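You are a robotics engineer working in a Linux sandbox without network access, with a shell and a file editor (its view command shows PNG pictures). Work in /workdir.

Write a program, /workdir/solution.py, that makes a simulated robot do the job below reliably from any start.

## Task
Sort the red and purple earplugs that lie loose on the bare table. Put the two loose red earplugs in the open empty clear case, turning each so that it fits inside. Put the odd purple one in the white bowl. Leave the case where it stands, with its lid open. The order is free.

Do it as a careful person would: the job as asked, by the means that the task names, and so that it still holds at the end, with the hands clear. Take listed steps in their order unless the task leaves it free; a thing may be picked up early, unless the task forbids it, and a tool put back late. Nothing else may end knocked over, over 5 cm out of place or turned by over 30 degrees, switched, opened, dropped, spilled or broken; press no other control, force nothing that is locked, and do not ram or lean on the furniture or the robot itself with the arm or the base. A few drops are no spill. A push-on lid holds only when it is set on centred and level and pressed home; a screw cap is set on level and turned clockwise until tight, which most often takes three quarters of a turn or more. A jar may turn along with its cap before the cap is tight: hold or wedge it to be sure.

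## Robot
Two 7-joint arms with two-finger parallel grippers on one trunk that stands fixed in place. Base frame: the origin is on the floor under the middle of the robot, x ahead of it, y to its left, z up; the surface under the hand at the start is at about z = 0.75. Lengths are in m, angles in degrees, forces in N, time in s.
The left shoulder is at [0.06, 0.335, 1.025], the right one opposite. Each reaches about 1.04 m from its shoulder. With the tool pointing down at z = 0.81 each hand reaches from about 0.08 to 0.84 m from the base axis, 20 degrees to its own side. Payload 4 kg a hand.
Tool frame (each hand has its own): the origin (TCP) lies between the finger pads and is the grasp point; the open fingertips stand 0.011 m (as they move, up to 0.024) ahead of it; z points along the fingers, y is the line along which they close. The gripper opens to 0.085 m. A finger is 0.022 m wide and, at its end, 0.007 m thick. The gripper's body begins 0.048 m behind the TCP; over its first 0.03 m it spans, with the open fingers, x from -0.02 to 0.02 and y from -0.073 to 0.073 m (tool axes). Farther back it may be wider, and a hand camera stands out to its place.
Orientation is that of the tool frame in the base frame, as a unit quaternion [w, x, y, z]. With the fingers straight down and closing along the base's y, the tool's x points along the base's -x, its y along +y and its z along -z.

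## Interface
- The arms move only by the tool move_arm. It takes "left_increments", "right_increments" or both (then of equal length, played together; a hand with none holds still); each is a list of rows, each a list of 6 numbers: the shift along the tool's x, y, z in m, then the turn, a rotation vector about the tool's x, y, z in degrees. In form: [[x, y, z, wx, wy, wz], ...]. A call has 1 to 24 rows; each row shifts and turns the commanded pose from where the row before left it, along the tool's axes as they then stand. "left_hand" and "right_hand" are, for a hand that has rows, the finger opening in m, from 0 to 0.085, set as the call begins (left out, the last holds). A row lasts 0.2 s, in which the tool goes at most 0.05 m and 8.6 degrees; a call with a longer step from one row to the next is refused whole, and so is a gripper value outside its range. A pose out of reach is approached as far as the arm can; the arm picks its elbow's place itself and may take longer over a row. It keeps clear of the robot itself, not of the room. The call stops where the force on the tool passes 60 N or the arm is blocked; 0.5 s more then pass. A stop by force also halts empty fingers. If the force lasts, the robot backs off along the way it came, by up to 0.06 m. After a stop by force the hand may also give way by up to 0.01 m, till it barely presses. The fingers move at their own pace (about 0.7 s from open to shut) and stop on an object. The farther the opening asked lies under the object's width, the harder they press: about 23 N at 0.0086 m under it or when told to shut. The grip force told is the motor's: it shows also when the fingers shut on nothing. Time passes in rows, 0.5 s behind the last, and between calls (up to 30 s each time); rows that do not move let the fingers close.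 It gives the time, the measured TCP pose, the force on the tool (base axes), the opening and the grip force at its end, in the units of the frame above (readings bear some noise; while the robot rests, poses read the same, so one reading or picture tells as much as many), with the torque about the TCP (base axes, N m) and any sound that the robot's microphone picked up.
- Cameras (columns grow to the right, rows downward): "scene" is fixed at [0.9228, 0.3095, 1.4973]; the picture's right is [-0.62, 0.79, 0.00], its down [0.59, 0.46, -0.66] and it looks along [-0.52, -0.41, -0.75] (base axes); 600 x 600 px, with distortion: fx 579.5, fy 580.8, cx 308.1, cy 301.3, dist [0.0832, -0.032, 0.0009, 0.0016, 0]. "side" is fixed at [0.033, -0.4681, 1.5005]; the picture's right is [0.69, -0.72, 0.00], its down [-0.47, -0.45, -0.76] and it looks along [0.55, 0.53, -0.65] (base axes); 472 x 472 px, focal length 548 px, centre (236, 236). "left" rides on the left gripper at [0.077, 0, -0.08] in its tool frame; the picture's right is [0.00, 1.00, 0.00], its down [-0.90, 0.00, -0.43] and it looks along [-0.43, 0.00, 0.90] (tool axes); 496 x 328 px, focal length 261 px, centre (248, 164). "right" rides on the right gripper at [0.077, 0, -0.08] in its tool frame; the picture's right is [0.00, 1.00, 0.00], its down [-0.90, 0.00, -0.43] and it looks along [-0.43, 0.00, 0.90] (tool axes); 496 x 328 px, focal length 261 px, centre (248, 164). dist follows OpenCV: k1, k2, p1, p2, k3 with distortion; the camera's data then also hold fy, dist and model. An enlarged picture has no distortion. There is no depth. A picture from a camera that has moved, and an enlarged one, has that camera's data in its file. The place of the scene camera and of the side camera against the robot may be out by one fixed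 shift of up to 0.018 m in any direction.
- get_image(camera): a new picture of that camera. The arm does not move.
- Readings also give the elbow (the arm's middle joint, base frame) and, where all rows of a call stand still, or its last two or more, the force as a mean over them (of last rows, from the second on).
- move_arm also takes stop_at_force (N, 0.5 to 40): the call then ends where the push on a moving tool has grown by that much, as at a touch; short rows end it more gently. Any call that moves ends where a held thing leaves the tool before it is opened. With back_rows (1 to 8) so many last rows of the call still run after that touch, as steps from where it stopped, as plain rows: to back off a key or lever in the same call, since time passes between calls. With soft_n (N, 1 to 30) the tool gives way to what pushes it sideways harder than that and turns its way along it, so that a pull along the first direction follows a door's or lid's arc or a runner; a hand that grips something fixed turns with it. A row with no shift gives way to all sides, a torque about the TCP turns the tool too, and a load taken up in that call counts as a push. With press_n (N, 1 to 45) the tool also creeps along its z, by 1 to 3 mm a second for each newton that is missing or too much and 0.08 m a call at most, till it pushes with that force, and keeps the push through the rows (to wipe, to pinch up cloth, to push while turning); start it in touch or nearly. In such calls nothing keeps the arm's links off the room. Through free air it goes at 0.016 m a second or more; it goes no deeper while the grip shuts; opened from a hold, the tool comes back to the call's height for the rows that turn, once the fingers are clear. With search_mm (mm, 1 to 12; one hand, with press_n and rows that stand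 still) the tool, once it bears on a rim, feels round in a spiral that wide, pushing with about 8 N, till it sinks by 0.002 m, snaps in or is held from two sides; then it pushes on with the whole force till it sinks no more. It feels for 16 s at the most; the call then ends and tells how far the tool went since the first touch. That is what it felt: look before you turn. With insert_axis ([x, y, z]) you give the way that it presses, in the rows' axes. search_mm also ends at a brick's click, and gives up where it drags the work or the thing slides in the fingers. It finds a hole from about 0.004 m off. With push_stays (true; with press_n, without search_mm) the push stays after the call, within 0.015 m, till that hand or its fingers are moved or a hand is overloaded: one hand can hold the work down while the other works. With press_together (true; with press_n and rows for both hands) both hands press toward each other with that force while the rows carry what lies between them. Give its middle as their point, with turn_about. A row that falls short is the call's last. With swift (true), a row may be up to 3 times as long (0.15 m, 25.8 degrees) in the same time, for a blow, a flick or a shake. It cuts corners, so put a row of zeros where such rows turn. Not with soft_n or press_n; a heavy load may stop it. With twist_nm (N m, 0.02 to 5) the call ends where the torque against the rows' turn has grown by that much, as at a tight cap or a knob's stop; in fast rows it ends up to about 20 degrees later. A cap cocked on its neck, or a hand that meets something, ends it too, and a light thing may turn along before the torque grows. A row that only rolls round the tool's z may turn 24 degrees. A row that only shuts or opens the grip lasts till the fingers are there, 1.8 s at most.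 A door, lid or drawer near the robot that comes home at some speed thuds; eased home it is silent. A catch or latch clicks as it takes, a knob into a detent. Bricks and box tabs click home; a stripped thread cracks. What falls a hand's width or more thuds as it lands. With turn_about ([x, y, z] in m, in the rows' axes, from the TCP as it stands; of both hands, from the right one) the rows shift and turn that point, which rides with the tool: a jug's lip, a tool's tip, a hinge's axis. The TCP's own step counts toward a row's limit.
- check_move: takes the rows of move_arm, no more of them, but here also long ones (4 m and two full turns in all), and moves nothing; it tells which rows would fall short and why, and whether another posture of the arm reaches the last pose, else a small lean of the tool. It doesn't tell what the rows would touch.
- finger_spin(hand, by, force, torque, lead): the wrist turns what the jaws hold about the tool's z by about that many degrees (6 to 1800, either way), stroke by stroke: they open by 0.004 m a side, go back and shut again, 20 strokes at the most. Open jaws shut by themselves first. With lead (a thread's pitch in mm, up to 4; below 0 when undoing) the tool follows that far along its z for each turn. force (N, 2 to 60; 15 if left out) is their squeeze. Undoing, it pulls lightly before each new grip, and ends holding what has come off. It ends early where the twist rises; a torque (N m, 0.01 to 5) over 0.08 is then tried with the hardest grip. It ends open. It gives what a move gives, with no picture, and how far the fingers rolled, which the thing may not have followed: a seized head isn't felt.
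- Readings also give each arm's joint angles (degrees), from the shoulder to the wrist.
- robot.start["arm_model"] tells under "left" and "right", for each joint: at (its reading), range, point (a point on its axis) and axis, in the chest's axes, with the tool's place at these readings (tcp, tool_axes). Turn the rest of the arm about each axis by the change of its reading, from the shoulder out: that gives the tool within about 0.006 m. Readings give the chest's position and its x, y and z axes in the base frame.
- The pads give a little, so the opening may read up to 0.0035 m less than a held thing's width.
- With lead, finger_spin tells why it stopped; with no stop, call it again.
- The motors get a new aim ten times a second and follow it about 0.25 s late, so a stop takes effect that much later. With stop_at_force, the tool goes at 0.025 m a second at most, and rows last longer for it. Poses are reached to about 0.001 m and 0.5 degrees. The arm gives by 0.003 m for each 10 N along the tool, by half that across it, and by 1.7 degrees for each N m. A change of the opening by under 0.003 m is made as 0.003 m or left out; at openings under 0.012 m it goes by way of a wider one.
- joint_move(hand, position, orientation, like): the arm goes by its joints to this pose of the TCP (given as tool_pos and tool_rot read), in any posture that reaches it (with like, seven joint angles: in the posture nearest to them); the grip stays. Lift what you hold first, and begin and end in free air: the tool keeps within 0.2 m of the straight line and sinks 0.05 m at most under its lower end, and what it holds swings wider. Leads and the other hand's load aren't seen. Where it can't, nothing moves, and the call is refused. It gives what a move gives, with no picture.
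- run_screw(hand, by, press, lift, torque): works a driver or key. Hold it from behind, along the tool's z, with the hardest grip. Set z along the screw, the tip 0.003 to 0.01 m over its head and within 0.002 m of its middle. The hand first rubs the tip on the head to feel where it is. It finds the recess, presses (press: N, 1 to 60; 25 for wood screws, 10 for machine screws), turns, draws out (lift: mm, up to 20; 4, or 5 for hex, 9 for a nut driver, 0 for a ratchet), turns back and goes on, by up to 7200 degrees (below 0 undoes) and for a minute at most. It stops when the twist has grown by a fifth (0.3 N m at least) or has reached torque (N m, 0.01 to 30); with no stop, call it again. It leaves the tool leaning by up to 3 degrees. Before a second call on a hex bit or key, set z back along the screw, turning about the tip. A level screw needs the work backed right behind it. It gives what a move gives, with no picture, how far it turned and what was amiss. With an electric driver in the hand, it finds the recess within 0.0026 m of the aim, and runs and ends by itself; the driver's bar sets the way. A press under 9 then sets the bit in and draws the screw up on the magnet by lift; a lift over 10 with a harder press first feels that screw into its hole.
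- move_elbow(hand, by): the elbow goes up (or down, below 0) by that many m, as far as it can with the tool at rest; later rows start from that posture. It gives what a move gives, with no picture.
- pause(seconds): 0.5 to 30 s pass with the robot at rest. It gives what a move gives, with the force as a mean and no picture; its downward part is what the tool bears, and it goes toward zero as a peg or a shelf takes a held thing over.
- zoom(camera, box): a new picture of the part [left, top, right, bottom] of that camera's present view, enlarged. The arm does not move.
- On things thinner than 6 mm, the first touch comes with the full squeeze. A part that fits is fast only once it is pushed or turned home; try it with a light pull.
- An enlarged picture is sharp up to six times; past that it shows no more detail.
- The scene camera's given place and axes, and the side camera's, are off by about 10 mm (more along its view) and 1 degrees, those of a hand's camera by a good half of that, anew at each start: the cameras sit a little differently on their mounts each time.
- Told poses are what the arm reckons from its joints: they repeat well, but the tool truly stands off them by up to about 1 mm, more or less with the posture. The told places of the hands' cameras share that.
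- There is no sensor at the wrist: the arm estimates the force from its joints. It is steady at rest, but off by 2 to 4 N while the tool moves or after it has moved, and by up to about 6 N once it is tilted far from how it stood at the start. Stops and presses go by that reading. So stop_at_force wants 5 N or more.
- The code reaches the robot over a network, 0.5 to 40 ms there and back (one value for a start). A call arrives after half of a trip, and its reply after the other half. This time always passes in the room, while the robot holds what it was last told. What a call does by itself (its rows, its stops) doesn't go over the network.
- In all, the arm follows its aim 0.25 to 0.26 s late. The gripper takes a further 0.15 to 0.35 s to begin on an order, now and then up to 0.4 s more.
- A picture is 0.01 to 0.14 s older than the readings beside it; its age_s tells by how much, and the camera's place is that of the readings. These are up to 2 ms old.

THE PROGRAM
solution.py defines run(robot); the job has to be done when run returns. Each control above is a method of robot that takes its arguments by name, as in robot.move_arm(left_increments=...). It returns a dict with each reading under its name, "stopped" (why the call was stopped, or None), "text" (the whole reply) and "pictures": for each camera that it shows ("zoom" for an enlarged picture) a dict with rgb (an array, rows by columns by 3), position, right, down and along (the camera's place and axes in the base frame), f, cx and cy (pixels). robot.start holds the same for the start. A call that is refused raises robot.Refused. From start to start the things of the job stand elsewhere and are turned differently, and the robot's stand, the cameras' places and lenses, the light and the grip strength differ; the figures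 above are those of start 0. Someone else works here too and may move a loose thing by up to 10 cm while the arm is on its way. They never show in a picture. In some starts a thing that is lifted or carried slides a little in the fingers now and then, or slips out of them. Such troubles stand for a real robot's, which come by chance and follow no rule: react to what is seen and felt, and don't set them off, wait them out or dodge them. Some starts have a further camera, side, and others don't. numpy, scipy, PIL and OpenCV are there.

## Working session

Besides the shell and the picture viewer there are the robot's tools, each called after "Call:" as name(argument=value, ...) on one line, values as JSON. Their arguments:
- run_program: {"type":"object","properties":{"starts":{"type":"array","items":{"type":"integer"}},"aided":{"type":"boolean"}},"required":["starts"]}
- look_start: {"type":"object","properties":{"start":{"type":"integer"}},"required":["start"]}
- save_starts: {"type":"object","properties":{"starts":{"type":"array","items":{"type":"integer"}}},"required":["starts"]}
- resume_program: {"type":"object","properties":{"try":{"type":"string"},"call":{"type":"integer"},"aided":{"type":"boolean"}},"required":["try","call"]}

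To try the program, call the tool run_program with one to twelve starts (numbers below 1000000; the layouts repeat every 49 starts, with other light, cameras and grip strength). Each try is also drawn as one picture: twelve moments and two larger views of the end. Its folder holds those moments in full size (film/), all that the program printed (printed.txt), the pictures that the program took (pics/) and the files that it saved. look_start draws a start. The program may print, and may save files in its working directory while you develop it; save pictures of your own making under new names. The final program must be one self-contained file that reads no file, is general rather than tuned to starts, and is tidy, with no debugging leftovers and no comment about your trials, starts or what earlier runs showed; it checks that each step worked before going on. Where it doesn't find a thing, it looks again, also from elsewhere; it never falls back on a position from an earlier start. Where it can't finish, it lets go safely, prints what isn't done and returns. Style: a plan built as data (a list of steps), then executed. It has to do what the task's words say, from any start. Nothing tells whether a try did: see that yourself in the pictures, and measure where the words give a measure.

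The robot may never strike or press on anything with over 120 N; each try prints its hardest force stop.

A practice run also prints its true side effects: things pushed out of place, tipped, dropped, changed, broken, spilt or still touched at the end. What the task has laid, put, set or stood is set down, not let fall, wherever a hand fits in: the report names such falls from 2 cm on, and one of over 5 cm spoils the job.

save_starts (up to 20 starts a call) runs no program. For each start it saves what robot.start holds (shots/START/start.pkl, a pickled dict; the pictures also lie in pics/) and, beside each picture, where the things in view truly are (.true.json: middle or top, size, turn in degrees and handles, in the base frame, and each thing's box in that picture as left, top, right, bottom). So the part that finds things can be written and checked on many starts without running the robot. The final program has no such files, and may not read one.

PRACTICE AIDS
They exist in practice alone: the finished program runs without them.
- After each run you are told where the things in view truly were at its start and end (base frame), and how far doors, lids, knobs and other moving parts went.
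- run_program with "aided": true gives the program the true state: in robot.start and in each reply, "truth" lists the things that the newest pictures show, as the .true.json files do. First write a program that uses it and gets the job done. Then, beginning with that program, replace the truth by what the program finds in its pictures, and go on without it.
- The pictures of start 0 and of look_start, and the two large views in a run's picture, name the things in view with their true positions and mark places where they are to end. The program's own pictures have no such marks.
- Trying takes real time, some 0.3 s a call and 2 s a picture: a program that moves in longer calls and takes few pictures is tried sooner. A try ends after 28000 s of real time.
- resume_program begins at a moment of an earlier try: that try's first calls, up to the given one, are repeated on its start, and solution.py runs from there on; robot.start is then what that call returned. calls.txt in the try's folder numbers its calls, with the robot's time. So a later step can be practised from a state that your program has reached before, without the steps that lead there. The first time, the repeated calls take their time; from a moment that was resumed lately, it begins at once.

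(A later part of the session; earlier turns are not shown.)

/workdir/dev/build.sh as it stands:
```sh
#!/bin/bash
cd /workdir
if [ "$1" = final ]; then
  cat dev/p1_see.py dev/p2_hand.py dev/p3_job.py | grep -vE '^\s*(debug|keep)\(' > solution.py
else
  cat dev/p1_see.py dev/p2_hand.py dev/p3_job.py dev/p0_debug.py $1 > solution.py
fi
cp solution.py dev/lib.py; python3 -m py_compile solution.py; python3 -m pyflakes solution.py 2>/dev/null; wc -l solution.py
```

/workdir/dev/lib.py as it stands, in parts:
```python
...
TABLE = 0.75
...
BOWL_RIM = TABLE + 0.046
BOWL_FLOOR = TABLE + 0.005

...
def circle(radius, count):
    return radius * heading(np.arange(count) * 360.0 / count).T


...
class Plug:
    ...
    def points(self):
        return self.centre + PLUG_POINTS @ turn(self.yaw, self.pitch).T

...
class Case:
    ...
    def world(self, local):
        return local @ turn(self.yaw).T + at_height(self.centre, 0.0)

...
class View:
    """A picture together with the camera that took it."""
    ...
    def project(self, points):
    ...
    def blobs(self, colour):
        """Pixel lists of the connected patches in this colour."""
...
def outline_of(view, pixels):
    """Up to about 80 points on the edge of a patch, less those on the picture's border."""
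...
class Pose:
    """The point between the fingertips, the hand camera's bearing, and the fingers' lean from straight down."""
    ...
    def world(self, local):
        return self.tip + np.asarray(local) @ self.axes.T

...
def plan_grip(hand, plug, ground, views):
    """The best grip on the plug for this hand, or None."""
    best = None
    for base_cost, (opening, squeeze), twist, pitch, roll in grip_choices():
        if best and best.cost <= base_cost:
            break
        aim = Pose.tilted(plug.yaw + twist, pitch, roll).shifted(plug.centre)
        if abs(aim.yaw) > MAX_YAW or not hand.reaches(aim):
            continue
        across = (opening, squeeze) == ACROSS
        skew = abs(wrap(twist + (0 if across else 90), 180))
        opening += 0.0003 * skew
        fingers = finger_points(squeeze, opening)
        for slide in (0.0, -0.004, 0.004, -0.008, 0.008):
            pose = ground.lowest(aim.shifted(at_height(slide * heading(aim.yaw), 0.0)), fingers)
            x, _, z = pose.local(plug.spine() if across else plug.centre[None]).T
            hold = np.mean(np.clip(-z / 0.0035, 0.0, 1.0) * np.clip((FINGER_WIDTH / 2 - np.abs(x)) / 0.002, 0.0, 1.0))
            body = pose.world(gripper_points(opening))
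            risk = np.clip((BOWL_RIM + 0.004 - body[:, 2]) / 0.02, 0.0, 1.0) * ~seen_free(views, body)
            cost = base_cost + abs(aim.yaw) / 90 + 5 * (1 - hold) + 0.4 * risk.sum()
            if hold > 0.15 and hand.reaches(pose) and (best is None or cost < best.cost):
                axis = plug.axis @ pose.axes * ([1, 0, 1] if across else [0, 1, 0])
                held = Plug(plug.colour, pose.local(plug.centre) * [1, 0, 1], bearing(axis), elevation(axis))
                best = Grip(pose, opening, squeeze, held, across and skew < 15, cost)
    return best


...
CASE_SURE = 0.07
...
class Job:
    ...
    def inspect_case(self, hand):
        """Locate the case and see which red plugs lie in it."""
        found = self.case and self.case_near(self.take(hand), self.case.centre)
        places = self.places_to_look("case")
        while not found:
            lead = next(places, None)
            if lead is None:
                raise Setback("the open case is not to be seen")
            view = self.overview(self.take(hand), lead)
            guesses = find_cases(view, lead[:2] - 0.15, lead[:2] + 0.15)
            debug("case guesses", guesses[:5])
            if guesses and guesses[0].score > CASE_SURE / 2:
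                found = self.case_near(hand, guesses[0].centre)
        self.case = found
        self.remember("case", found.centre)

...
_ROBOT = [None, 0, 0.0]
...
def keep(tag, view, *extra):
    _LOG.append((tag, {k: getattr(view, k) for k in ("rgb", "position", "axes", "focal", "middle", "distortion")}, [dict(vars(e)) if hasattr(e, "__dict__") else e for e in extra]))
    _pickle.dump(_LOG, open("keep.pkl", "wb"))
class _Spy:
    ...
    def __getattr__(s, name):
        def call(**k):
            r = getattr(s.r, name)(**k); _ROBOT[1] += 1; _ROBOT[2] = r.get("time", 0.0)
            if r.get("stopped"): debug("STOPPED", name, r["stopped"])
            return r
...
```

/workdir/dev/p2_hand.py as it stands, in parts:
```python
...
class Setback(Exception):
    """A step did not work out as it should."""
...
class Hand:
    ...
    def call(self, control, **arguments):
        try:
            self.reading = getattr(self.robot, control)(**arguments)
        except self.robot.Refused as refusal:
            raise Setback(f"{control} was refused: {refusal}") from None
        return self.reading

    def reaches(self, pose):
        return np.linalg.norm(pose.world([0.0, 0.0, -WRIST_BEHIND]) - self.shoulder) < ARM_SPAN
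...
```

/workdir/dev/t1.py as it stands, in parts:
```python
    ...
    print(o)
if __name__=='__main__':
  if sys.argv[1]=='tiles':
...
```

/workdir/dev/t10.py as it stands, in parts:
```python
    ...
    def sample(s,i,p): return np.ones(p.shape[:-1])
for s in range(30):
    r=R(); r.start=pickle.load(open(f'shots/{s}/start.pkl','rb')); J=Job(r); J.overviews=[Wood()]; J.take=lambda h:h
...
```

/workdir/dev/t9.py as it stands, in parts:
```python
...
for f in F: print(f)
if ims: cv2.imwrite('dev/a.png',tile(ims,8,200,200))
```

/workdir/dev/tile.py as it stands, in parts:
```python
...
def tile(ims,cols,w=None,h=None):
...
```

Call:
run_program(starts=[0,1,7])

```text
start 0: the program crashed; ended at 26 s after 8 calls; force stops 0; side effects: none; picture: runs/009_start0/film.png
truly, at the start (base frame, m): earplug middle [0.573, -0.156, 0.755], turned 115.0 degrees; spare case middle [0.52, 0.042, 0.755], turned 85.0 degrees; earplug middle [0.513, 0.122, 0.755], turned 89.0 degrees; earplug middle [0.682, 0.185, 0.755], turned -112.0 degrees; bowl middle [0.534, -0.295, 0.773], turned 109.0 degrees; jar lid middle [0.63, -0.45, 0.859], turned 180.0 degrees; sorting tray middle [0.58, 0.28, 0.761], turned -88.0 degrees; knobbed jar middle [0.63, -0.45, 0.8], turned 180.0 degrees; case lid middle [0.484, 0.045, 0.767], turned to 145.3 degrees (shut 0.0, open 170.0); case lid middle [0.695, -0.15, 0.784], turned to -0.0 degrees (shut 0.0, open 170.0); earplug middle [0.689, -0.152, 0.775], turned -79.0 degrees; case lid middle [0.697, -0.187, 0.766], turned to -0.0 degrees (shut 0.0, open 170.0); earplug middle [0.691, -0.189, 0.758], turned -80.0 degrees; earplug case middle [0.695, -0.15, 0.773], turned -172.0 degrees; earplug middle [0.702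, -0.149, 0.775], turned 101.0 degrees; earplug case middle [0.697, -0.188, 0.756], turned -173.0 degrees
truly, at the end (base frame, m): earplug middle [0.573, -0.156, 0.755], turned 115.0 degrees; spare case middle [0.52, 0.042, 0.755], turned 85.0 degrees; earplug middle [0.513, 0.122, 0.755], turned 89.0 degrees; earplug middle [0.682, 0.185, 0.755], turned -112.0 degrees; bowl middle [0.534, -0.295, 0.773], turned 109.0 degrees; sorting tray middle [0.58, 0.28, 0.761], turned -88.0 degrees; earplug middle [0.764, 0.245, 0.76]; earplug middle [0.755, 0.291, 0.76]; sorting tray middle [0.78, 0.28, 0.761], turned -93.0 degrees; case lid middle [0.484, 0.045, 0.767], turned to 145.3 degrees (shut 0.0, open 170.0); earplug middle [0.766, 0.336, 0.76]; jar lid middle [0.63, -0.45, 0.859], turned 180.0 degrees; earplug middle [0.693, -0.106, 0.775], turned -177.0 degrees; case lid middle [0.694, -0.113, 0.784], turned to -0.0 degrees (shut 0.0, open 170.0); knobbed jar middle [0.63, -0.45, 0.8], turned 180.0 degrees; earplug middle [0.728, -0.105, 0.775], turned -171.0 degrees
truly, parts that move: case lid turns from 0 (shut) to 170 (open) degrees: 145.3 at the start, 145.3 to 145.3 on the way, 145.3 at the end; case lid turns from 0 (shut) to 170 (open) degrees: -0 at the start, -0 to -0 on the way, -0 at the end; case lid turns from 0 (shut) to 170 (open) degrees: -0 at the start, -0 to -0 on the way, -0 at the end; kitchen scale tare button slides from 0 (shut) to 2 (open) mm: -0 at the start, -0 to -0 on the way, -0 at the end; case lid turns from 0 (shut) to 170 (open) degrees: 145.3 at the start, 145.3 to 145.3 on the way, 145.3 at the end; case lid turns from 0 (shut) to 170 (open) degrees: -0 at the start, -0 to -0 on the way, -0 at the end
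Traceback (most recent call last):
  File "solution.py", line 1181, in run
    _run(_Spy(robot))
    ~~~~^^^^^^^^^^^^^
  File "solution.py", line 1142, in run
    job.carry_out(step)
    ~~~~~~~~~~~~~^^^^^^
  File "solution.py", line 1129, in carry_out
    self.attempt(step)
    ~~~~~~~~~~~~^^^^^^
  File "solution.py", line 1111, in attempt
    plug = self.find_plug(step.colour)
  File "solution.py", line 907, in find_plug
    plugs = self.loose_plugs(self.overview(self.handiest(lead), lead), colour)
                             ~~~~~~~~~~~~~^^^^^^^^^^^^^^^^^^^^^^^^^^^
  File "solution.py", line 864, in overview
    self.overviews.append(hand.look())
                          ~~~~~~~~~^^
  File "solution.py", line 611, in look
    return self.mounted(View(self.call("get_image", camera=self.name)["pictures"][self.name]))
           ~~~~~~~~~~~~^^^^^^^^^^^^^^^^^^^^^^^^^^^^^^^^^^^^^^^^^^^^^^^^^^^^^^^^^^^^^^^^^^^^^^^
  File "solution.py", line 607, in mounted
    pose, (place, axes) = pose or self.pose, mount or self.mount
                                  ^^^^^^^^^
  File "solution.py", line 524, in pose
    return Pose.from_reading(self.reading[f"{self.name}_tool_pos"], self.reading[f"{self.name}_tool_rot"])
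                             ~~~~~~~~~~~~^^^^^^^^^^^^^^^^^^^^^^^^^
KeyError: 'left_tool_pos'

start 1: the program crashed; ended at 25 s after 8 calls; force stops 0; side effects: none; picture: runs/009_start1/film.png
truly, at the start (base frame, m): earplug middle [0.484, -0.015, 0.755], turned -128.0 degrees; spare case middle [0.799, 0.084, 0.755], turned 11.0 degrees; earplug middle [0.69, 0.376, 0.755], turned -70.0 degrees; earplug middle [0.686, 0.163, 0.755], turned 28.0 degrees; bowl middle [0.5, -0.172, 0.773], turned -48.0 degrees; sorting tray middle [0.58, 0.33, 0.761], turned -88.0 degrees; case lid middle [0.694, -0.063, 0.784], turned to -0.0 degrees (shut 0.0, open 170.0); case lid middle [0.695, -0.1, 0.784], turned to -0.0 degrees (shut 0.0, open 170.0); earplug middle [0.689, -0.102, 0.775], turned -79.0 degrees; earplug middle [0.694, -0.07, 0.775], turned 3.0 degrees; earplug middle [0.693, -0.056, 0.775], turned -177.0 degrees; earplug case middle [0.694, -0.063, 0.773], turned -90.0 degrees; earplug case middle [0.696, -0.1, 0.773], turned -172.0 degrees; earplug middle [0.702, -0.099, 0.775], turned 101.0 degrees; earplug middle [0.755, 0.341, 0.76]; case lid middle [0.694, -0.059, 0.766], turned to -0.0 degrees (shut 0.0, open 170.0)
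truly, at the end (base frame, m): earplug middle [0.484, -0.015, 0.755], turned -128.0 degrees; spare case middle [0.799, 0.084, 0.755], turned 11.0 degrees; earplug middle [0.69, 0.376, 0.755], turned -70.0 degrees; earplug middle [0.686, 0.163, 0.755], turned 28.0 degrees; bowl middle [0.5, -0.172, 0.773], turned -48.0 degrees; case lid middle [0.792, 0.119, 0.767], turned to 145.3 degrees (shut 0.0, open 170.0); case lid middle [0.694, -0.063, 0.784], turned to -0.0 degrees (shut 0.0, open 170.0); earplug middle [0.693, -0.056, 0.775], turned -177.0 degrees; earplug case middle [0.694, -0.063, 0.773], turned -90.0 degrees; case lid middle [0.694, -0.059, 0.766], turned to -0.0 degrees (shut 0.0, open 170.0); earplug middle [0.694, -0.07, 0.775], turned 3.0 degrees; case lid middle [0.73, -0.062, 0.784], turned to -0.0 degrees (shut 0.0, open 170.0); earplug middle [0.729, -0.055, 0.775], turned -171.0 degrees; earplug middle [0.686, -0.061, 0.758], turned -81.0 degrees; earplug middle [0.7, -0.058, 0.758], turned 99.0 degrees; earplug case middle [0.73, -0.062, 0.773], turned 96.0 degrees
truly, parts that move: case lid turns from 0 (shut) to 170 (open) degrees: -0 at the start, -0 to -0 on the way, -0 at the end; case lid turns from 0 (shut) to 170 (open) degrees: -0 at the start, -0 to -0 on the way, -0 at the end; case lid turns from 0 (shut) to 170 (open) degrees: -0 at the start, -0 to -0 on the way, -0 at the end; case lid turns from 0 (shut) to 170 (open) degrees: 145.3 at the start, 145.3 to 145.3 on the way, 145.3 at the end; case lid turns from 0 (shut) to 170 (open) degrees: -0 at the start, -0 to -0 on the way, -0 at the end
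Traceback (most recent call last):
  File "solution.py", line 1181, in run
    _run(_Spy(robot))
    ~~~~^^^^^^^^^^^^^
  File "solution.py", line 1142, in run
    job.carry_out(step)
    ~~~~~~~~~~~~~^^^^^^
  File "solution.py", line 1129, in carry_out
    self.attempt(step)
    ~~~~~~~~~~~~^^^^^^
  File "solution.py", line 1111, in attempt
    plug = self.find_plug(step.colour)
  File "solution.py", line 907, in find_plug
    plugs = self.loose_plugs(self.overview(self.handiest(lead), lead), colour)
                             ~~~~~~~~~~~~~^^^^^^^^^^^^^^^^^^^^^^^^^^^
  File "solution.py", line 864, in overview
    self.overviews.append(hand.look())
                          ~~~~~~~~~^^
  File "solution.py", line 611, in look
    return self.mounted(View(self.call("get_image", camera=self.name)["pictures"][self.name]))
           ~~~~~~~~~~~~^^^^^^^^^^^^^^^^^^^^^^^^^^^^^^^^^^^^^^^^^^^^^^^^^^^^^^^^^^^^^^^^^^^^^^^
  File "solution.py", line 607, in mounted
    pose, (place, axes) = pose or self.pose, mount or self.mount
                                  ^^^^^^^^^
  File "solution.py", line 524, in pose
    return Pose.from_reading(self.reading[f"{self.name}_tool_pos"], self.reading[f"{self.name}_tool_rot"])
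                             ~~~~~~~~~~~~^^^^^^^^^^^^^^^^^^^^^^^^^
KeyError: 'left_tool_pos'

start 7: the program crashed; ended at 26 s after 8 calls; force stops 0; side effects: none; picture: runs/009_start7/film.png
truly, at the start (base frame, m): earplug middle [0.804, -0.044, 0.755], turned 78.0 degrees; spare case middle [0.676, -0.046, 0.755], turned -110.0 degrees; earplug middle [0.845, 0.165, 0.755], turned -143.0 degrees; earplug middle [0.538, 0.353, 0.755], turned 170.0 degrees; bowl middle [0.562, -0.083, 0.773], turned 115.0 degrees; sorting tray middle [0.63, 0.28, 0.761], turned -88.0 degrees; case lid middle [0.745, -0.15, 0.784], turned to -0.0 degrees (shut 0.0, open 170.0); earplug middle [0.739, -0.152, 0.775], turned -79.0 degrees; case lid middle [0.744, -0.113, 0.784], turned to -0.0 degrees (shut 0.0, open 170.0); earplug middle [0.744, -0.12, 0.775], turned 3.0 degrees; case lid middle [0.709, -0.059, 0.767], turned to 145.3 degrees (shut 0.0, open 170.0); earplug case middle [0.745, -0.15, 0.773], turned -172.0 degrees; earplug middle [0.743, -0.106, 0.775], turned -177.0 degrees; earplug middle [0.752, -0.149, 0.775], turned 101.0 degrees; earplug case middle [0.744, -0.113, 0.773], turned -90.0 degrees; case lid middle [0.745, -0.146, 0.766], turned to -0.0 degrees (shut 0.0, open 170.0)
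truly, at the end (base frame, m): earplug middle [0.804, -0.044, 0.755], turned 78.0 degrees; spare case middle [0.676, -0.046, 0.755], turned -110.0 degrees; earplug middle [0.845, 0.165, 0.755], turned -143.0 degrees; earplug middle [0.538, 0.353, 0.755], turned 170.0 degrees; bowl middle [0.562, -0.083, 0.773], turned 115.0 degrees; sorting tray middle [0.63, 0.28, 0.761], turned -88.0 degrees; spare zip bag middle [0.627, 0.553, 0.751]; jar lid middle [0.68, -0.45, 0.859], turned 180.0 degrees; kitchen scale tare button middle [0.779, 0.495, 0.769], slid to -0.0 (shut 0.0, open 0.002); earplug middle [0.805, 0.291, 0.76]; earplug middle [0.816, 0.336, 0.76]; knobbed jar middle [0.68, -0.45, 0.8], turned 180.0 degrees; earplug middle [0.814, 0.245, 0.76]; sorting tray middle [0.83, 0.28, 0.761], turned -93.0 degrees; earplug middle [0.854, 0.326, 0.76]; earplug middle [0.849, 0.274, 0.76]
truly, parts that move: case lid turns from 0 (shut) to 170 (open) degrees: -0 at the start, -0 to -0 on the way, -0 at the end; case lid turns from 0 (shut) to 170 (open) degrees: -0 at the start, -0 to -0 on the way, -0 at the end; case lid turns from 0 (shut) to 170 (open) degrees: 145.3 at the start, 145.3 to 145.3 on the way, 145.3 at the end; case lid turns from 0 (shut) to 170 (open) degrees: -0 at the start, -0 to -0 on the way, -0 at the end; case lid turns from 0 (shut) to 170 (open) degrees: -0 at the start, -0 to -0 on the way, -0 at the end; kitchen scale tare button slides from 0 (shut) to 2 (open) mm: -0 at the start, -0 to -0 on the way, -0 at the end
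Traceback (most recent call last):
  File "solution.py", line 1181, in run
    _run(_Spy(robot))
    ~~~~^^^^^^^^^^^^^
  File "solution.py", line 1142, in run
    job.carry_out(step)
    ~~~~~~~~~~~~~^^^^^^
  File "solution.py", line 1129, in carry_out
    self.attempt(step)
    ~~~~~~~~~~~~^^^^^^
  File "solution.py", line 1111, in attempt
    plug = self.find_plug(step.colour)
  File "solution.py", line 907, in find_plug
    plugs = self.loose_plugs(self.overview(self.handiest(lead), lead), colour)
                             ~~~~~~~~~~~~~^^^^^^^^^^^^^^^^^^^^^^^^^^^
  File "solution.py", line 864, in overview
    self.overviews.append(hand.look())
                          ~~~~~~~~~^^
  File "solution.py", line 611, in look
    return self.mounted(View(self.call("get_image", camera=self.name)["pictures"][self.name]))
           ~~~~~~~~~~~~^^^^^^^^^^^^^^^^^^^^^^^^^^^^^^^^^^^^^^^^^^^^^^^^^^^^^^^^^^^^^^^^^^^^^^^
  File "solution.py", line 607, in mounted
    pose, (place, axes) = pose or self.pose, mount or self.mount
                                  ^^^^^^^^^
  File "solution.py", line 524, in pose
    return Pose.from_reading(self.reading[f"{self.name}_tool_pos"], self.reading[f"{self.name}_tool_rot"])
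                             ~~~~~~~~~~~~^^^^^^^^^^^^^^^^^^^^^^^^^
KeyError: 'left_tool_pos'
```

```bash
cd /workdir && python3 - <<'E'
s=open('dev/p2_hand.py').read()
s=s.replace('''        try:
            self.reading = getattr(self.robot, control)(**arguments)
        except self.robot.Refused as refusal:
            raise Setback(f"{control} was refused: {refusal}") from None
        return self.reading
''','''        try:
            reply = getattr(self.robot, control)(**arguments)
        except self.robot.Refused as refusal:
            raise Setback(f"{control} was refused: {refusal}") from None
        self.reading = {**self.reading, **reply}
        return reply
''')
open('dev/p2_hand.py','w').write(s)
E
dev/build.sh; sed 's/range(30)/range(2)/' dev/t10.py > dev/t10b.py; python3 -m cProfile -s tottime dev/t10b.py | head -24; cat runs/009_start0/log.txt
```

```text
1182 solution.py
 0 | l x0.57 c0.9 L0 o22 z1.7 -> L0 z9 | l x0.51 c1.2 L0 o22 z1.7 -> L0 z9 | l x0.68 c1.0 L0 o22 z1.7 -> L0 z9  4.3
 1 | l x0.48 c0.8 L0 o22 z1.7 -> L12 z11 | l x0.69 c1.0 L0 o22 z1.7 -> L12 z11 | l x0.69 c0.5 L0 o22 z1.7 -> L12 z11  5.4
         3346688 function calls (3328143 primitive calls) in 10.649 seconds

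   Ordered by: internal time

   ncalls  tottime  percall  cumtime  percall filename:lineno(function)
   449350    2.790    0.000    3.147    0.000 lib.py:40(heading)
    59756    0.967    0.000    3.744    0.000 lib.py:468(axes)
   170361    0.899    0.000    3.614    0.000 lib.py:57(turn)
   635263    0.826    0.000    0.826    0.000 {built-in method numpy.array}
       17    0.435    0.026    6.693    0.394 lib.py:746(plan_release)
    51442    0.423    0.000    1.238    0.000 lib.py:463(tilted)
    58168    0.353    0.000    0.353    0.000 lib.py:62(elevation)
    76622    0.347    0.000    0.347    0.000 lib.py:44(bearing)
       18    0.234    0.013    2.986    0.166 lib.py:719(plan_grip)
    26300    0.190    0.000    0.190    0.000 {method 'reduce' of 'numpy.ufunc' objects}
    18976    0.183    0.000    1.164    0.000 lib.py:477(world)
     2259    0.115    0.000    0.666    0.000 lib.py:152(top)
    59756    0.114    0.000    3.886    0.000 functools.py:1009(__get__)
    91/88    0.102    0.001    0.109    0.001 {built-in method _imp.create_dynamic}
      505    0.082    0.000    0.082    0.000 {built-in method marshal.loads}
     4790    0.082    0.000    0.128    0.000 function_base.py:26(linspace)
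     3400    0.080    0.000    0.152    0.000 lib.py:670(gripper_points)
[6 t0 c6] leads {red: [[ 0.58  -0.166  0.755], [0.517 0.106 0.755]], purple: [[0.683 0.172 0.755]], case: [[0.526 0.029 0.761], [ 0.978 -0.109  0.761], [ 0.494 -0.342  0.761], [ 0.448 -0.314  0.761], [ 0.53  -0.424  0.761]], bowl: [[ 0.542 -0.3    0.755]]}
```

Call:
run_program(starts=[0,7])

```text
start 0: the program ran to its end; ended at 216 s after 114 calls; force stops 0; side effects: none; picture: runs/010_start0/film.png
truly, at the start (base frame, m): earplug middle [0.573, -0.156, 0.755], turned 115.0 degrees; spare case middle [0.52, 0.042, 0.755], turned 85.0 degrees; earplug middle [0.513, 0.122, 0.755], turned 89.0 degrees; earplug middle [0.682, 0.185, 0.755], turned -112.0 degrees; bowl middle [0.534, -0.295, 0.773], turned 109.0 degrees; jar lid middle [0.63, -0.45, 0.859], turned 180.0 degrees; sorting tray middle [0.58, 0.28, 0.761], turned -88.0 degrees; knobbed jar middle [0.63, -0.45, 0.8], turned 180.0 degrees; case lid middle [0.484, 0.045, 0.767], turned to 145.3 degrees (shut 0.0, open 170.0); case lid middle [0.695, -0.15, 0.784], turned to -0.0 degrees (shut 0.0, open 170.0); earplug middle [0.689, -0.152, 0.775], turned -79.0 degrees; case lid middle [0.697, -0.187, 0.766], turned to -0.0 degrees (shut 0.0, open 170.0); earplug middle [0.691, -0.189, 0.758], turned -80.0 degrees; earplug case middle [0.695, -0.15, 0.773], turned -172.0 degrees; earplug middle [0.702, -0.149, 0.775], turned 101.0 degrees; earplug case middle [0.697, -0.188, 0.756], turned -173.0 degrees
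truly, at the end (base frame, m): earplug middle [0.523, 0.048, 0.757], turned 173.0 degrees; spare case middle [0.52, 0.042, 0.755], turned 85.0 degrees; earplug middle [0.518, 0.036, 0.757], turned -5.0 degrees; earplug middle [0.537, -0.295, 0.762], turned -120.0 degrees; bowl middle [0.534, -0.295, 0.773], turned 109.0 degrees; jar lid middle [0.63, -0.45, 0.859], turned 180.0 degrees; spare zip bag middle [0.577, 0.553, 0.751]; knobbed jar middle [0.63, -0.45, 0.8], turned 180.0 degrees; sorting tray middle [0.58, 0.28, 0.761], turned -88.0 degrees
truly, parts that move: case lid turns from 0 (shut) to 170 (open) degrees: 145.3 at the start, 145.3 to 145.3 on the way, 145.3 at the end; case lid turns from 0 (shut) to 170 (open) degrees: -0 at the start, -0 to -0 on the way, -0 at the end; case lid turns from 0 (shut) to 170 (open) degrees: -0 at the start, -0 to -0 on the way, -0 at the end; kitchen scale tare button slides from 0 (shut) to 2 (open) mm: -0 at the start, -0 to -0 on the way, -0 at the end; case lid turns from 0 (shut) to 170 (open) degrees: 145.3 at the start, 145.3 to 145.3 on the way, 145.3 at the end; case lid turns from 0 (shut) to 170 (open) degrees: -0 at the start, -0 to -0 on the way, -0 at the end; case lid turns from 0 (shut) to 170 (open) degrees: -0 at the start, -0 to -0 on the way, -0 at the end; case lid turns from 0 (shut) to 170 (open) degrees: -0 at the start, -0 to -0 on the way, -0 at the end
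done: the purple earplug in the white bowl
done: the first red earplug in the case
done: the second red earplug in the case

start 7: the program ran to its end; ended at 235 s after 130 calls; force stops 0; side effects: none; picture: runs/010_start7/film.png
truly, at the start (base frame, m): earplug middle [0.804, -0.044, 0.755], turned 78.0 degrees; spare case middle [0.676, -0.046, 0.755], turned -110.0 degrees; earplug middle [0.845, 0.165, 0.755], turned -143.0 degrees; earplug middle [0.538, 0.353, 0.755], turned 170.0 degrees; bowl middle [0.562, -0.083, 0.773], turned 115.0 degrees; sorting tray middle [0.63, 0.28, 0.761], turned -88.0 degrees; case lid middle [0.745, -0.15, 0.784], turned to -0.0 degrees (shut 0.0, open 170.0); earplug middle [0.739, -0.152, 0.775], turned -79.0 degrees; case lid middle [0.744, -0.113, 0.784], turned to -0.0 degrees (shut 0.0, open 170.0); earplug middle [0.744, -0.12, 0.775], turned 3.0 degrees; case lid middle [0.709, -0.059, 0.767], turned to 145.3 degrees (shut 0.0, open 170.0); earplug case middle [0.745, -0.15, 0.773], turned -172.0 degrees; earplug middle [0.743, -0.106, 0.775], turned -177.0 degrees; earplug middle [0.752, -0.149, 0.775], turned 101.0 degrees; earplug case middle [0.744, -0.113, 0.773], turned -90.0 degrees; case lid middle [0.745, -0.146, 0.766], turned to -0.0 degrees (shut 0.0, open 170.0)
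truly, at the end (base frame, m): earplug middle [0.672, -0.053, 0.757], turned -19.0 degrees; spare case middle [0.676, -0.046, 0.755], turned -110.0 degrees; earplug middle [0.68, -0.041, 0.757], turned 163.0 degrees; earplug middle [0.56, -0.082, 0.762], turned -163.0 degrees; bowl middle [0.562, -0.083, 0.773], turned 115.0 degrees; jar lid middle [0.68, -0.45, 0.859], turned 180.0 degrees; spare zip bag middle [0.627, 0.553, 0.751]; knobbed jar middle [0.68, -0.45, 0.8], turned 180.0 degrees; sorting tray middle [0.63, 0.28, 0.761], turned -88.0 degrees
truly, parts that move: case lid turns from 0 (shut) to 170 (open) degrees: -0 at the start, -0 to -0 on the way, -0 at the end; case lid turns from 0 (shut) to 170 (open) degrees: -0 at the start, -0 to -0 on the way, -0 at the end; case lid turns from 0 (shut) to 170 (open) degrees: 145.3 at the start, 145.3 to 145.3 on the way, 145.3 at the end; case lid turns from 0 (shut) to 170 (open) degrees: -0 at the start, -0 to -0 on the way, -0 at the end; case lid turns from 0 (shut) to 170 (open) degrees: -0 at the start, -0 to -0 on the way, -0 at the end; kitchen scale tare button slides from 0 (shut) to 2 (open) mm: -0 at the start, -0 to -0 on the way, -0 at the end; case lid turns from 0 (shut) to 170 (open) degrees: -0 at the start, -0 to -0 on the way, -0 at the end; case lid turns from 0 (shut) to 170 (open) degrees: -0 at the start, -0 to -0 on the way, -0 at the end
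done: the purple earplug in the white bowl
done: the first red earplug in the case
done: the second red earplug in the case
```

```bash
cd /workdir; cat runs/010_start0/log.txt; echo; cat runs/010_start7/log.txt; ls runs/010_start7 runs/010_start7/pics | head -30
```

```text
[6 t0 c5] leads {red: [[ 0.58  -0.166  0.755], [0.517 0.106 0.755]], purple: [[0.683 0.172 0.755]], case: [[0.526 0.029 0.761], [ 0.978 -0.109  0.761], [ 0.53  -0.424  0.761]], bowl: [[ 0.542 -0.3    0.755]]}
[22 t0 c7] calibration left [  7.41   2.06 -10.39  -0.45  -0.08  -0.23   7.94  -2.15] [0.17 0.23 0.03 0.24 0.45 0.07 0.2 ]
[24 t0 c7] bowl [ 0.534 -0.294  0.755] 0.9248
[31 t0 c7] plugs purple [1.14 1.09] misfit 0.13 [Plug(p [682.  184.5 756.2] yaw -114 pitch -5 doubt 0.0)]
[31 t0 c7] grip Grip(Pose([683.3 188.2 751.7] yaw 68 lean [0. 0.]) open 0.022 held Plug(p [-4.   0.  -3.8] yaw -180 pitch 0 doubt 0.0) sq True cost 2.5) plug Plug(p [681.8 184.5 755.5] yaw -112 pitch 0 doubt 0.0)
[34 t0 c7] last look [0.052 0.004 0.   ]
[36 t65 c7] at grip [ 0.256 -0.264  0.   ] None
[37 t66 c7] shut 0.0091 9.6
[40 t0 c7] bowl again [0. 0. 0.] 0.7003
[42 t79 c8] release Pose([ 536.9 -291.1  762.7] yaw 59 lean [13. -8.]) [ 0.364 -0.248  0.068] 0.0091 None
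[46 t0 c8] bowl [ 0.534 -0.294  0.755] 0.9211
[54 t0 c9] case guesses [Case([520.5  42.8] yaw 175.2 s 0.042), Case([520.5  42.8] yaw -95.5 s 0.024), Case([520.5  42.7] yaw -5.0 s 0.024), Case([520.6  42.8] yaw 84.8 s 0.024), Case([510.3  42.9] yaw 2.5 s 0.002)]
[58 t0 c12] case Case([519.9  41.8] yaw 175.1 s 0.148) Case([520.1  42.2] yaw 175.7 s 0.150) [0.1, 0.13, 0.14, 0.29]
[65 t0 c12] plugs red [1.11 1.15] misfit 0.15 [Plug(r [ 572.8 -155.3  756.2] yaw 116 pitch -5 doubt 0.0)]
[65 t0 c13] grip Grip(Pose([ 574.3 -159.   751.7] yaw -65 lean [0. 0.]) open 0.022 held Plug(r [-4.  -0.  -3.8] yaw -180 pitch 0 doubt 0.0) sq True cost 2.0) plug Plug(r [ 572.6 -155.3  755.5] yaw 115 pitch 0 doubt 0.0)
[68 t0 c13] last look [-0.166  0.113  0.   ]
[70 t135 c13] at grip [-0.384 -0.246 -0.1  ] None
[71 t136 c13] shut 0.0091 6.2
[74 t0 c13] case again [-0.196 -0.343  0.   ] 0.2555 0.1141
[78 t146 c13] release Pose([524.4  48.8 762.4] yaw -5 lean [0. 0.]) [0.37  0.023 0.1  ] 0.0091 None
[84 t0 c16] case Case([520.1  42. ] yaw 175.0 s 0.135) Case([520.   42.6] yaw 175.8 s 0.140) [0.09, 0.12, 0.13, 0.29]
[84 t0 c16] plugs red [1.12 1.12] misfit 0.11 [Plug(r [522.7  48.7 757.1] yaw 173 pitch -2 doubt 0.0)]
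[86 t0 c17] slot 3.004 [  0.31   6.99 760.7 ] -2.509
[86 t0 c18] slot 3.004 [  0.31   6.99 760.7 ] -2.509
[93 t0 c18] plugs red [1.13 1.13] misfit 0.13 [Plug(r [512.6 122.4 755.4] yaw 87 pitch 6 doubt 0.0)]
[93 t0 c19] grip Grip(Pose([512.5 118.5 751.7] yaw 88 lean [0. 0.]) open 0.022 held Plug(r [ 4.  -0.  -3.8] yaw 0 pitch 0 doubt 0.0) sq True cost 2.3) plug Plug(r [512.7 122.5 755.5] yaw 88 pitch 0 doubt 0.0)
[96 t0 c19] last look [-0.166 -0.44   0.   ]
[98 t182 c19] at grip [-0.516 -0.667  0.2  ] None
[99 t183 c19] shut 0.0091 10.9
[100 t184 c19] slot 3.004 [  0.31   6.99 760.7 ] -2.509
[100 t184 c20] slot 3.004 [  0.31   6.99 760.7 ] -2.509
[102 t0 c20] case again [-0.276 -0.042  0.   ] 0.1198 0.1255
[106 t194 c20] release Pose([514.9  35.8 764.2] yaw -7 lean [0. 0.]) [-0.227 -0.098  0.   ] 0.0091 None
[112 t0 c23] case Case([520.   41.9] yaw 175.4 s 0.127) Case([519.8  42.3] yaw 175.9 s 0.132) [0.07, 0.08, 0.11, 0.27]
[112 t0 c27] plugs red [2.41 2.33] misfit 0.14 [Plug(r [522.6  48.4 757.6] yaw 173 pitch -2 doubt 0.0), Plug(r [518.3  36.2 757.7] yaw -5 pitch -1 doubt 0.0)]
[114 t216 c27] PRINT done: the purple earplug in the white bowl
[114 t216 c27] PRINT done: the first red earplug in the case
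[114 t216 c27] PRINT done: the second red earplug in the case

[6 t0 c5] leads {red: [[ 0.804 -0.033  0.755], [0.848 0.182 0.755]], purple: [[0.537 0.372 0.755]], case: [[ 0.676 -0.032  0.761], [1.   0.01 0.76], [ 0.743 -0.051  0.761]], bowl: [[ 0.554 -0.074  0.755]]}
[22 t0 c6] calibration left [-5.02  1.02 -3.15 -0.06  0.29  0.24 -5.45  0.47] [0.04 0.1  0.15 0.23 0.28 0.12 0.05]
[24 t0 c6] bowl [ 0.56  -0.082  0.755] 0.7062
[31 t0 c6] plugs purple [1.12 1.12] misfit 0.13 [Plug(p [538.2 352.7 756.7] yaw 170 pitch -3 doubt 0.0)]
[31 t0 c6] grip Grip(Pose([538.1 352.7 751.7] yaw -9 lean [0. 0.]) open 0.022 held Plug(p [ 0.   0.  -3.8] yaw -180 pitch 0 doubt 0.0) sq True cost 1.8) plug Plug(p [538.1 352.7 755.5] yaw 171 pitch 0 doubt 0.0)
[34 t0 c6] last look [-0.131  0.161  0.   ]
[36 t65 c6] at grip [ 0.282  0.643 -0.5  ] None
[37 t67 c6] shut 0.0097 5
[40 t0 c7] bowl again [4. 0. 0.] 0.7017
[42 t78 c7] release Pose([560.  -82.  760.4] yaw 16 lean [0. 0.]) [-0.131 -0.037 -0.2  ] 0.0097 None
[46 t0 c7] bowl [ 0.562 -0.082  0.755] 0.771
[64 t0 c9] calibration right [-2.57  0.19  7.34  0.05 -0.66  0.53 -0.57 -1.26] [0.04 0.24 0.14 0.36 0.26 0.34 0.08]
[66 t0 c10] case guesses [Case([676.9 -46.3] yaw -20.1 s 0.059), Case([707.1 -58.1] yaw 157.3 s 0.044), Case([676.5 -46.2] yaw 159.4 s 0.034), Case([676.5 -46.2] yaw 68.4 s 0.032), Case([676.5 -46.1] yaw -110.2 s 0.032)]
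[70 t0 c12] case Case([676.1 -46.2] yaw -19.6 s 0.200) Case([675.8 -46.3] yaw -20.6 s 0.180) [0.07, 0.09, 0.19, 0.33]
[77 t0 c12] plugs red [1.1  1.12] misfit 0.13 [Plug(r [803.4 -44.4 755.5] yaw 77 pitch 9 doubt 0.0)]
[77 t0 c12] grip Grip(Pose([804.8 -40.5 756.2] yaw 71 lean [ 8. 23.]) open 0.024 held Plug(r [-3.9 -0.  -1. ] yaw 0 pitch 24 doubt 0.0) sq True cost 8.3) plug Plug(r [803.5 -44.3 755.5] yaw 78 pitch 0 doubt 0.0)
[80 t0 c13] last look [ 0.003 -0.414  0.   ]
[82 t145 c13] at grip [ 0.99 -0.49  1.1 ] None
[83 t146 c13] shut 0.0092 5.3
[86 t0 c13] case again [-0.136 -0.275  0.   ] 0.2133 0.1666
[90 t158 c13] release Pose([677.  -54.9 766.9] yaw -20 lean [23. -8.]) [ 0.245 -0.409 -0.122] 0.0092 None
[96 t0 c15] case Case([676.  -46.2] yaw -19.7 s 0.183) Case([676.  -46.4] yaw -20.6 s 0.165) [0.08, 0.09, 0.17, 0.31]
[96 t0 c15] plugs red [1.15 1.15] misfit 0.12 [Plug(r [672.8 -53.3 758.7] yaw -19 pitch 1 doubt 0.0)]
[100 t0 c16] slot 3.612 [ -0.22   6.5  760.7 ] 1.922
[100 t0 c17] slot 3.612 [ -0.22   6.5  760.7 ] 1.922
[109 t0 c17] plugs red [1.11 1.11] misfit 0.13 [Plug(r [844.9 164.7 755.4] yaw -143 pitch 0 doubt 0.0)]
[109 t0 c18] grip Grip(Pose([848.4 166.6 755.6] yaw 30 lean [18. 10.]) open 0.024 held Plug(r [-3.8  0.  -1.3] yaw -180 pitch -21 doubt 0.0) sq True cost 7.8) plug Plug(r [844.9 164.7 755.5] yaw -143 pitch 0 doubt 0.0)
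[112 t0 c19] last look [0.159 0.015 0.   ]
[114 t202 c19] at grip [ 0.482  0.575 -0.572] None
[115 t203 c19] shut 0.0097 2.8
[116 t205 c19] slot 3.612 [ -0.22   6.5  760.7 ] 1.922
[116 t205 c20] slot 3.612 [ -0.22   6.5  760.7 ] 1.922
[118 t0 c20] case again [0.122 0.223 0.   ] 0.1146 0.1177
[122 t215 c20] release Pose([681.9 -41.2 768.1] yaw -18 lean [20. -7.]) [ 0.172 -0.508 -0.006] 0.0097 None
[128 t0 c23] case Case([676.5 -46.4] yaw -20.0 s 0.162) Case([676.5 -46.2] yaw -20.6 s 0.140) [0.11, 0.14, 0.15, 0.27]
[128 t0 c25] plugs red [2.4 2.4] misfit 0.18 [Plug(r [680.4 -41.4 758.4] yaw 163 pitch -0 doubt 0.0), Plug(r [673.2 -53.2 758.4] yaw -19 pitch -0 doubt 0.0)]
[130 t235 c25] PRINT done: the purple earplug in the white bowl
[130 t235 c25] PRINT done: the first red earplug in the case
[130 t235 c25] PRINT done: the second red earplug in the case
runs/010_start7:
calls.txt
film
film.png
keep.pkl
log.txt
pics
printed.txt
solution.py

runs/010_start7/pics:
000_left.json
000_left.png
000_right.json
000_right.png
000_scene.json
000_scene.png
000_side.json
000_side.png
007_scene.json
007_scene.png
008_side.json
008_side.png
011_left.json
011_left.png
013_zoom.json
013_zoom.png
015_zoom.json
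015_zoom.png
018_zoom.json
```

View /workdir/runs/010_start7/film.png

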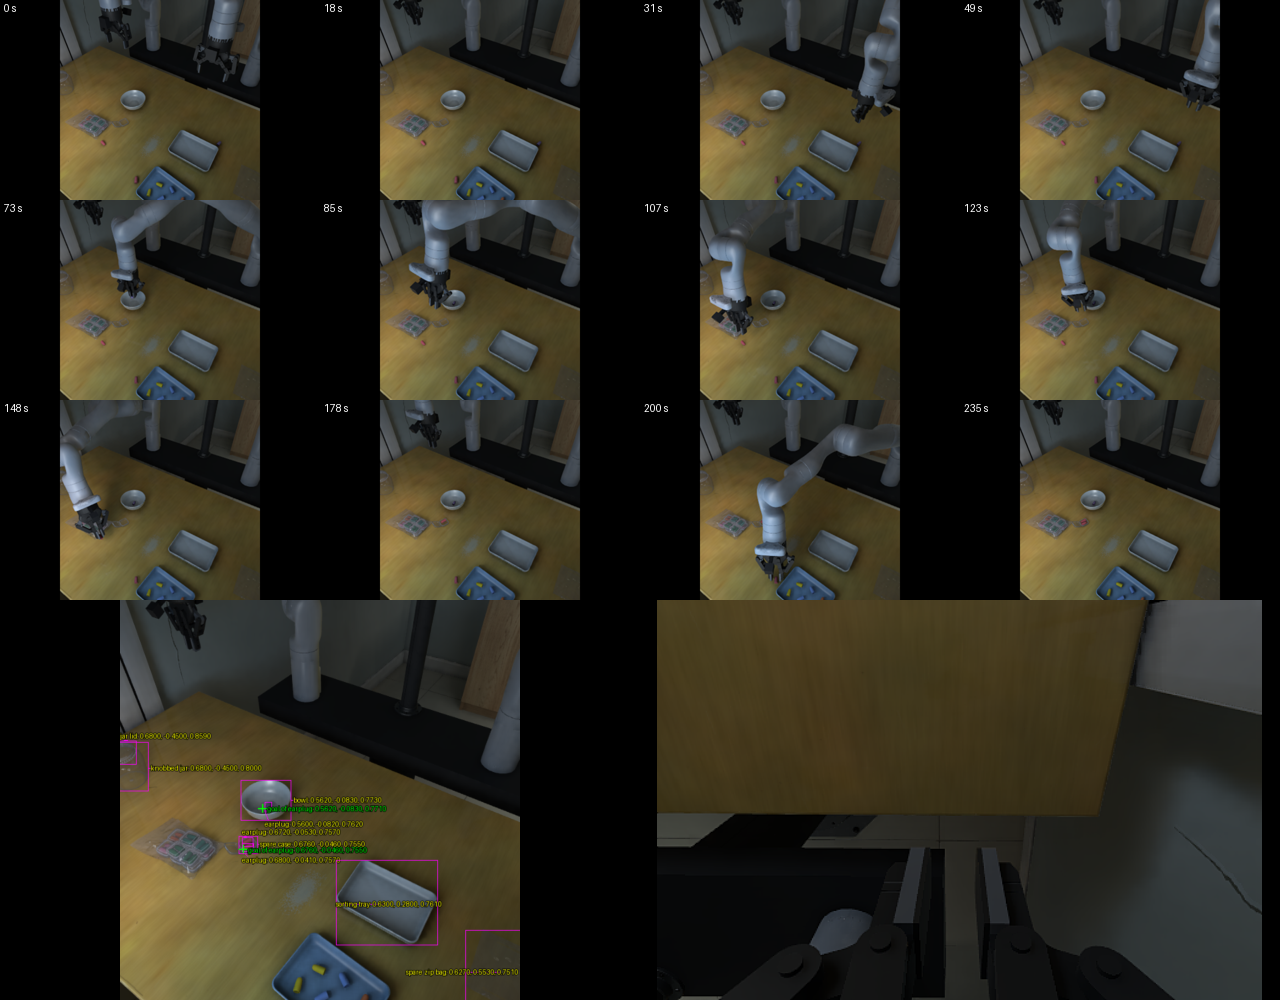

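```bash
cd /workdir && python3 - <<'E'
s=open('dev/p3_job.py').read()
s=s.replace("cost = base_cost + abs(aim.yaw) / 90 + 5 * (1 - hold) + 0.4 * risk.sum()","cost = base_cost + abs(aim.yaw) / 90 + 5 * (1 - hold) + 100 * abs(slide) + 0.3 * risk.sum()")
s=s.replace("guesses[0].score > CASE_SURE / 2","guesses[0].score > CASE_SURE / 4")
open('dev/p3_job.py','w').write(s)
s=open('dev/p1_see.py').read()
s=s.replace("BOWL_FLOOR = TABLE + 0.005","BOWL_FLOOR = TABLE + 0.0065")
open('dev/p1_see.py','w').write(s)
s=open('dev/p0_debug.py').read()
s=s.replace('_ROBOT[2] = r.get("time", 0.0)','_ROBOT[2] = r.get("time", _ROBOT[2])')
open('dev/p0_debug.py','w').write(s)
E
dev/build.sh
cat > dev/held.py <<'E'
import sys,pickle,glob; sys.path.insert(0,'dev')
from lib import *; from tile import *
def load(pattern,tag):
    for f in sorted(glob.glob(f'/workdir/runs/{pattern}/keep.pkl')):
        for t,v,extra in pickle.load(open(f,'rb')):
            if t==tag:
                V=View.__new__(View); V.__dict__.update(v); yield f.split('/')[-2],V,extra
if __name__=='__main__':
    ims=[]
    for name,V,(p,h,*_) in load(sys.argv[1],'held'):
        pose=Pose(p['tip'],p['yaw'],p['lean']); held=Plug(**h)
        im=gam(V.rgb[...,::-1].copy(),0.55)
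        cv2.polylines(im,[cv2.convexHull(V.project(pose.world(held.points())).round().astype(np.int32))],True,(0,255,0),1)
        for px in V.blobs(held.colour):
            for e in outline_of(V,px): cv2.circle(im,tuple(e.astype(int)),1,(255,255,255),-1)
        im=np.ascontiguousarray(im[:,98:398]); cv2.putText(im,name[4:],(3,15),0,0.5,(0,255,255),1); ims.append(im)
    cv2.imwrite('dev/a.png',tile(ims,int(sys.argv[2]) if len(sys.argv)>2 else 6))
E
python3 dev/held.py '010_*' 4
```

```text
1182 solution.py
```

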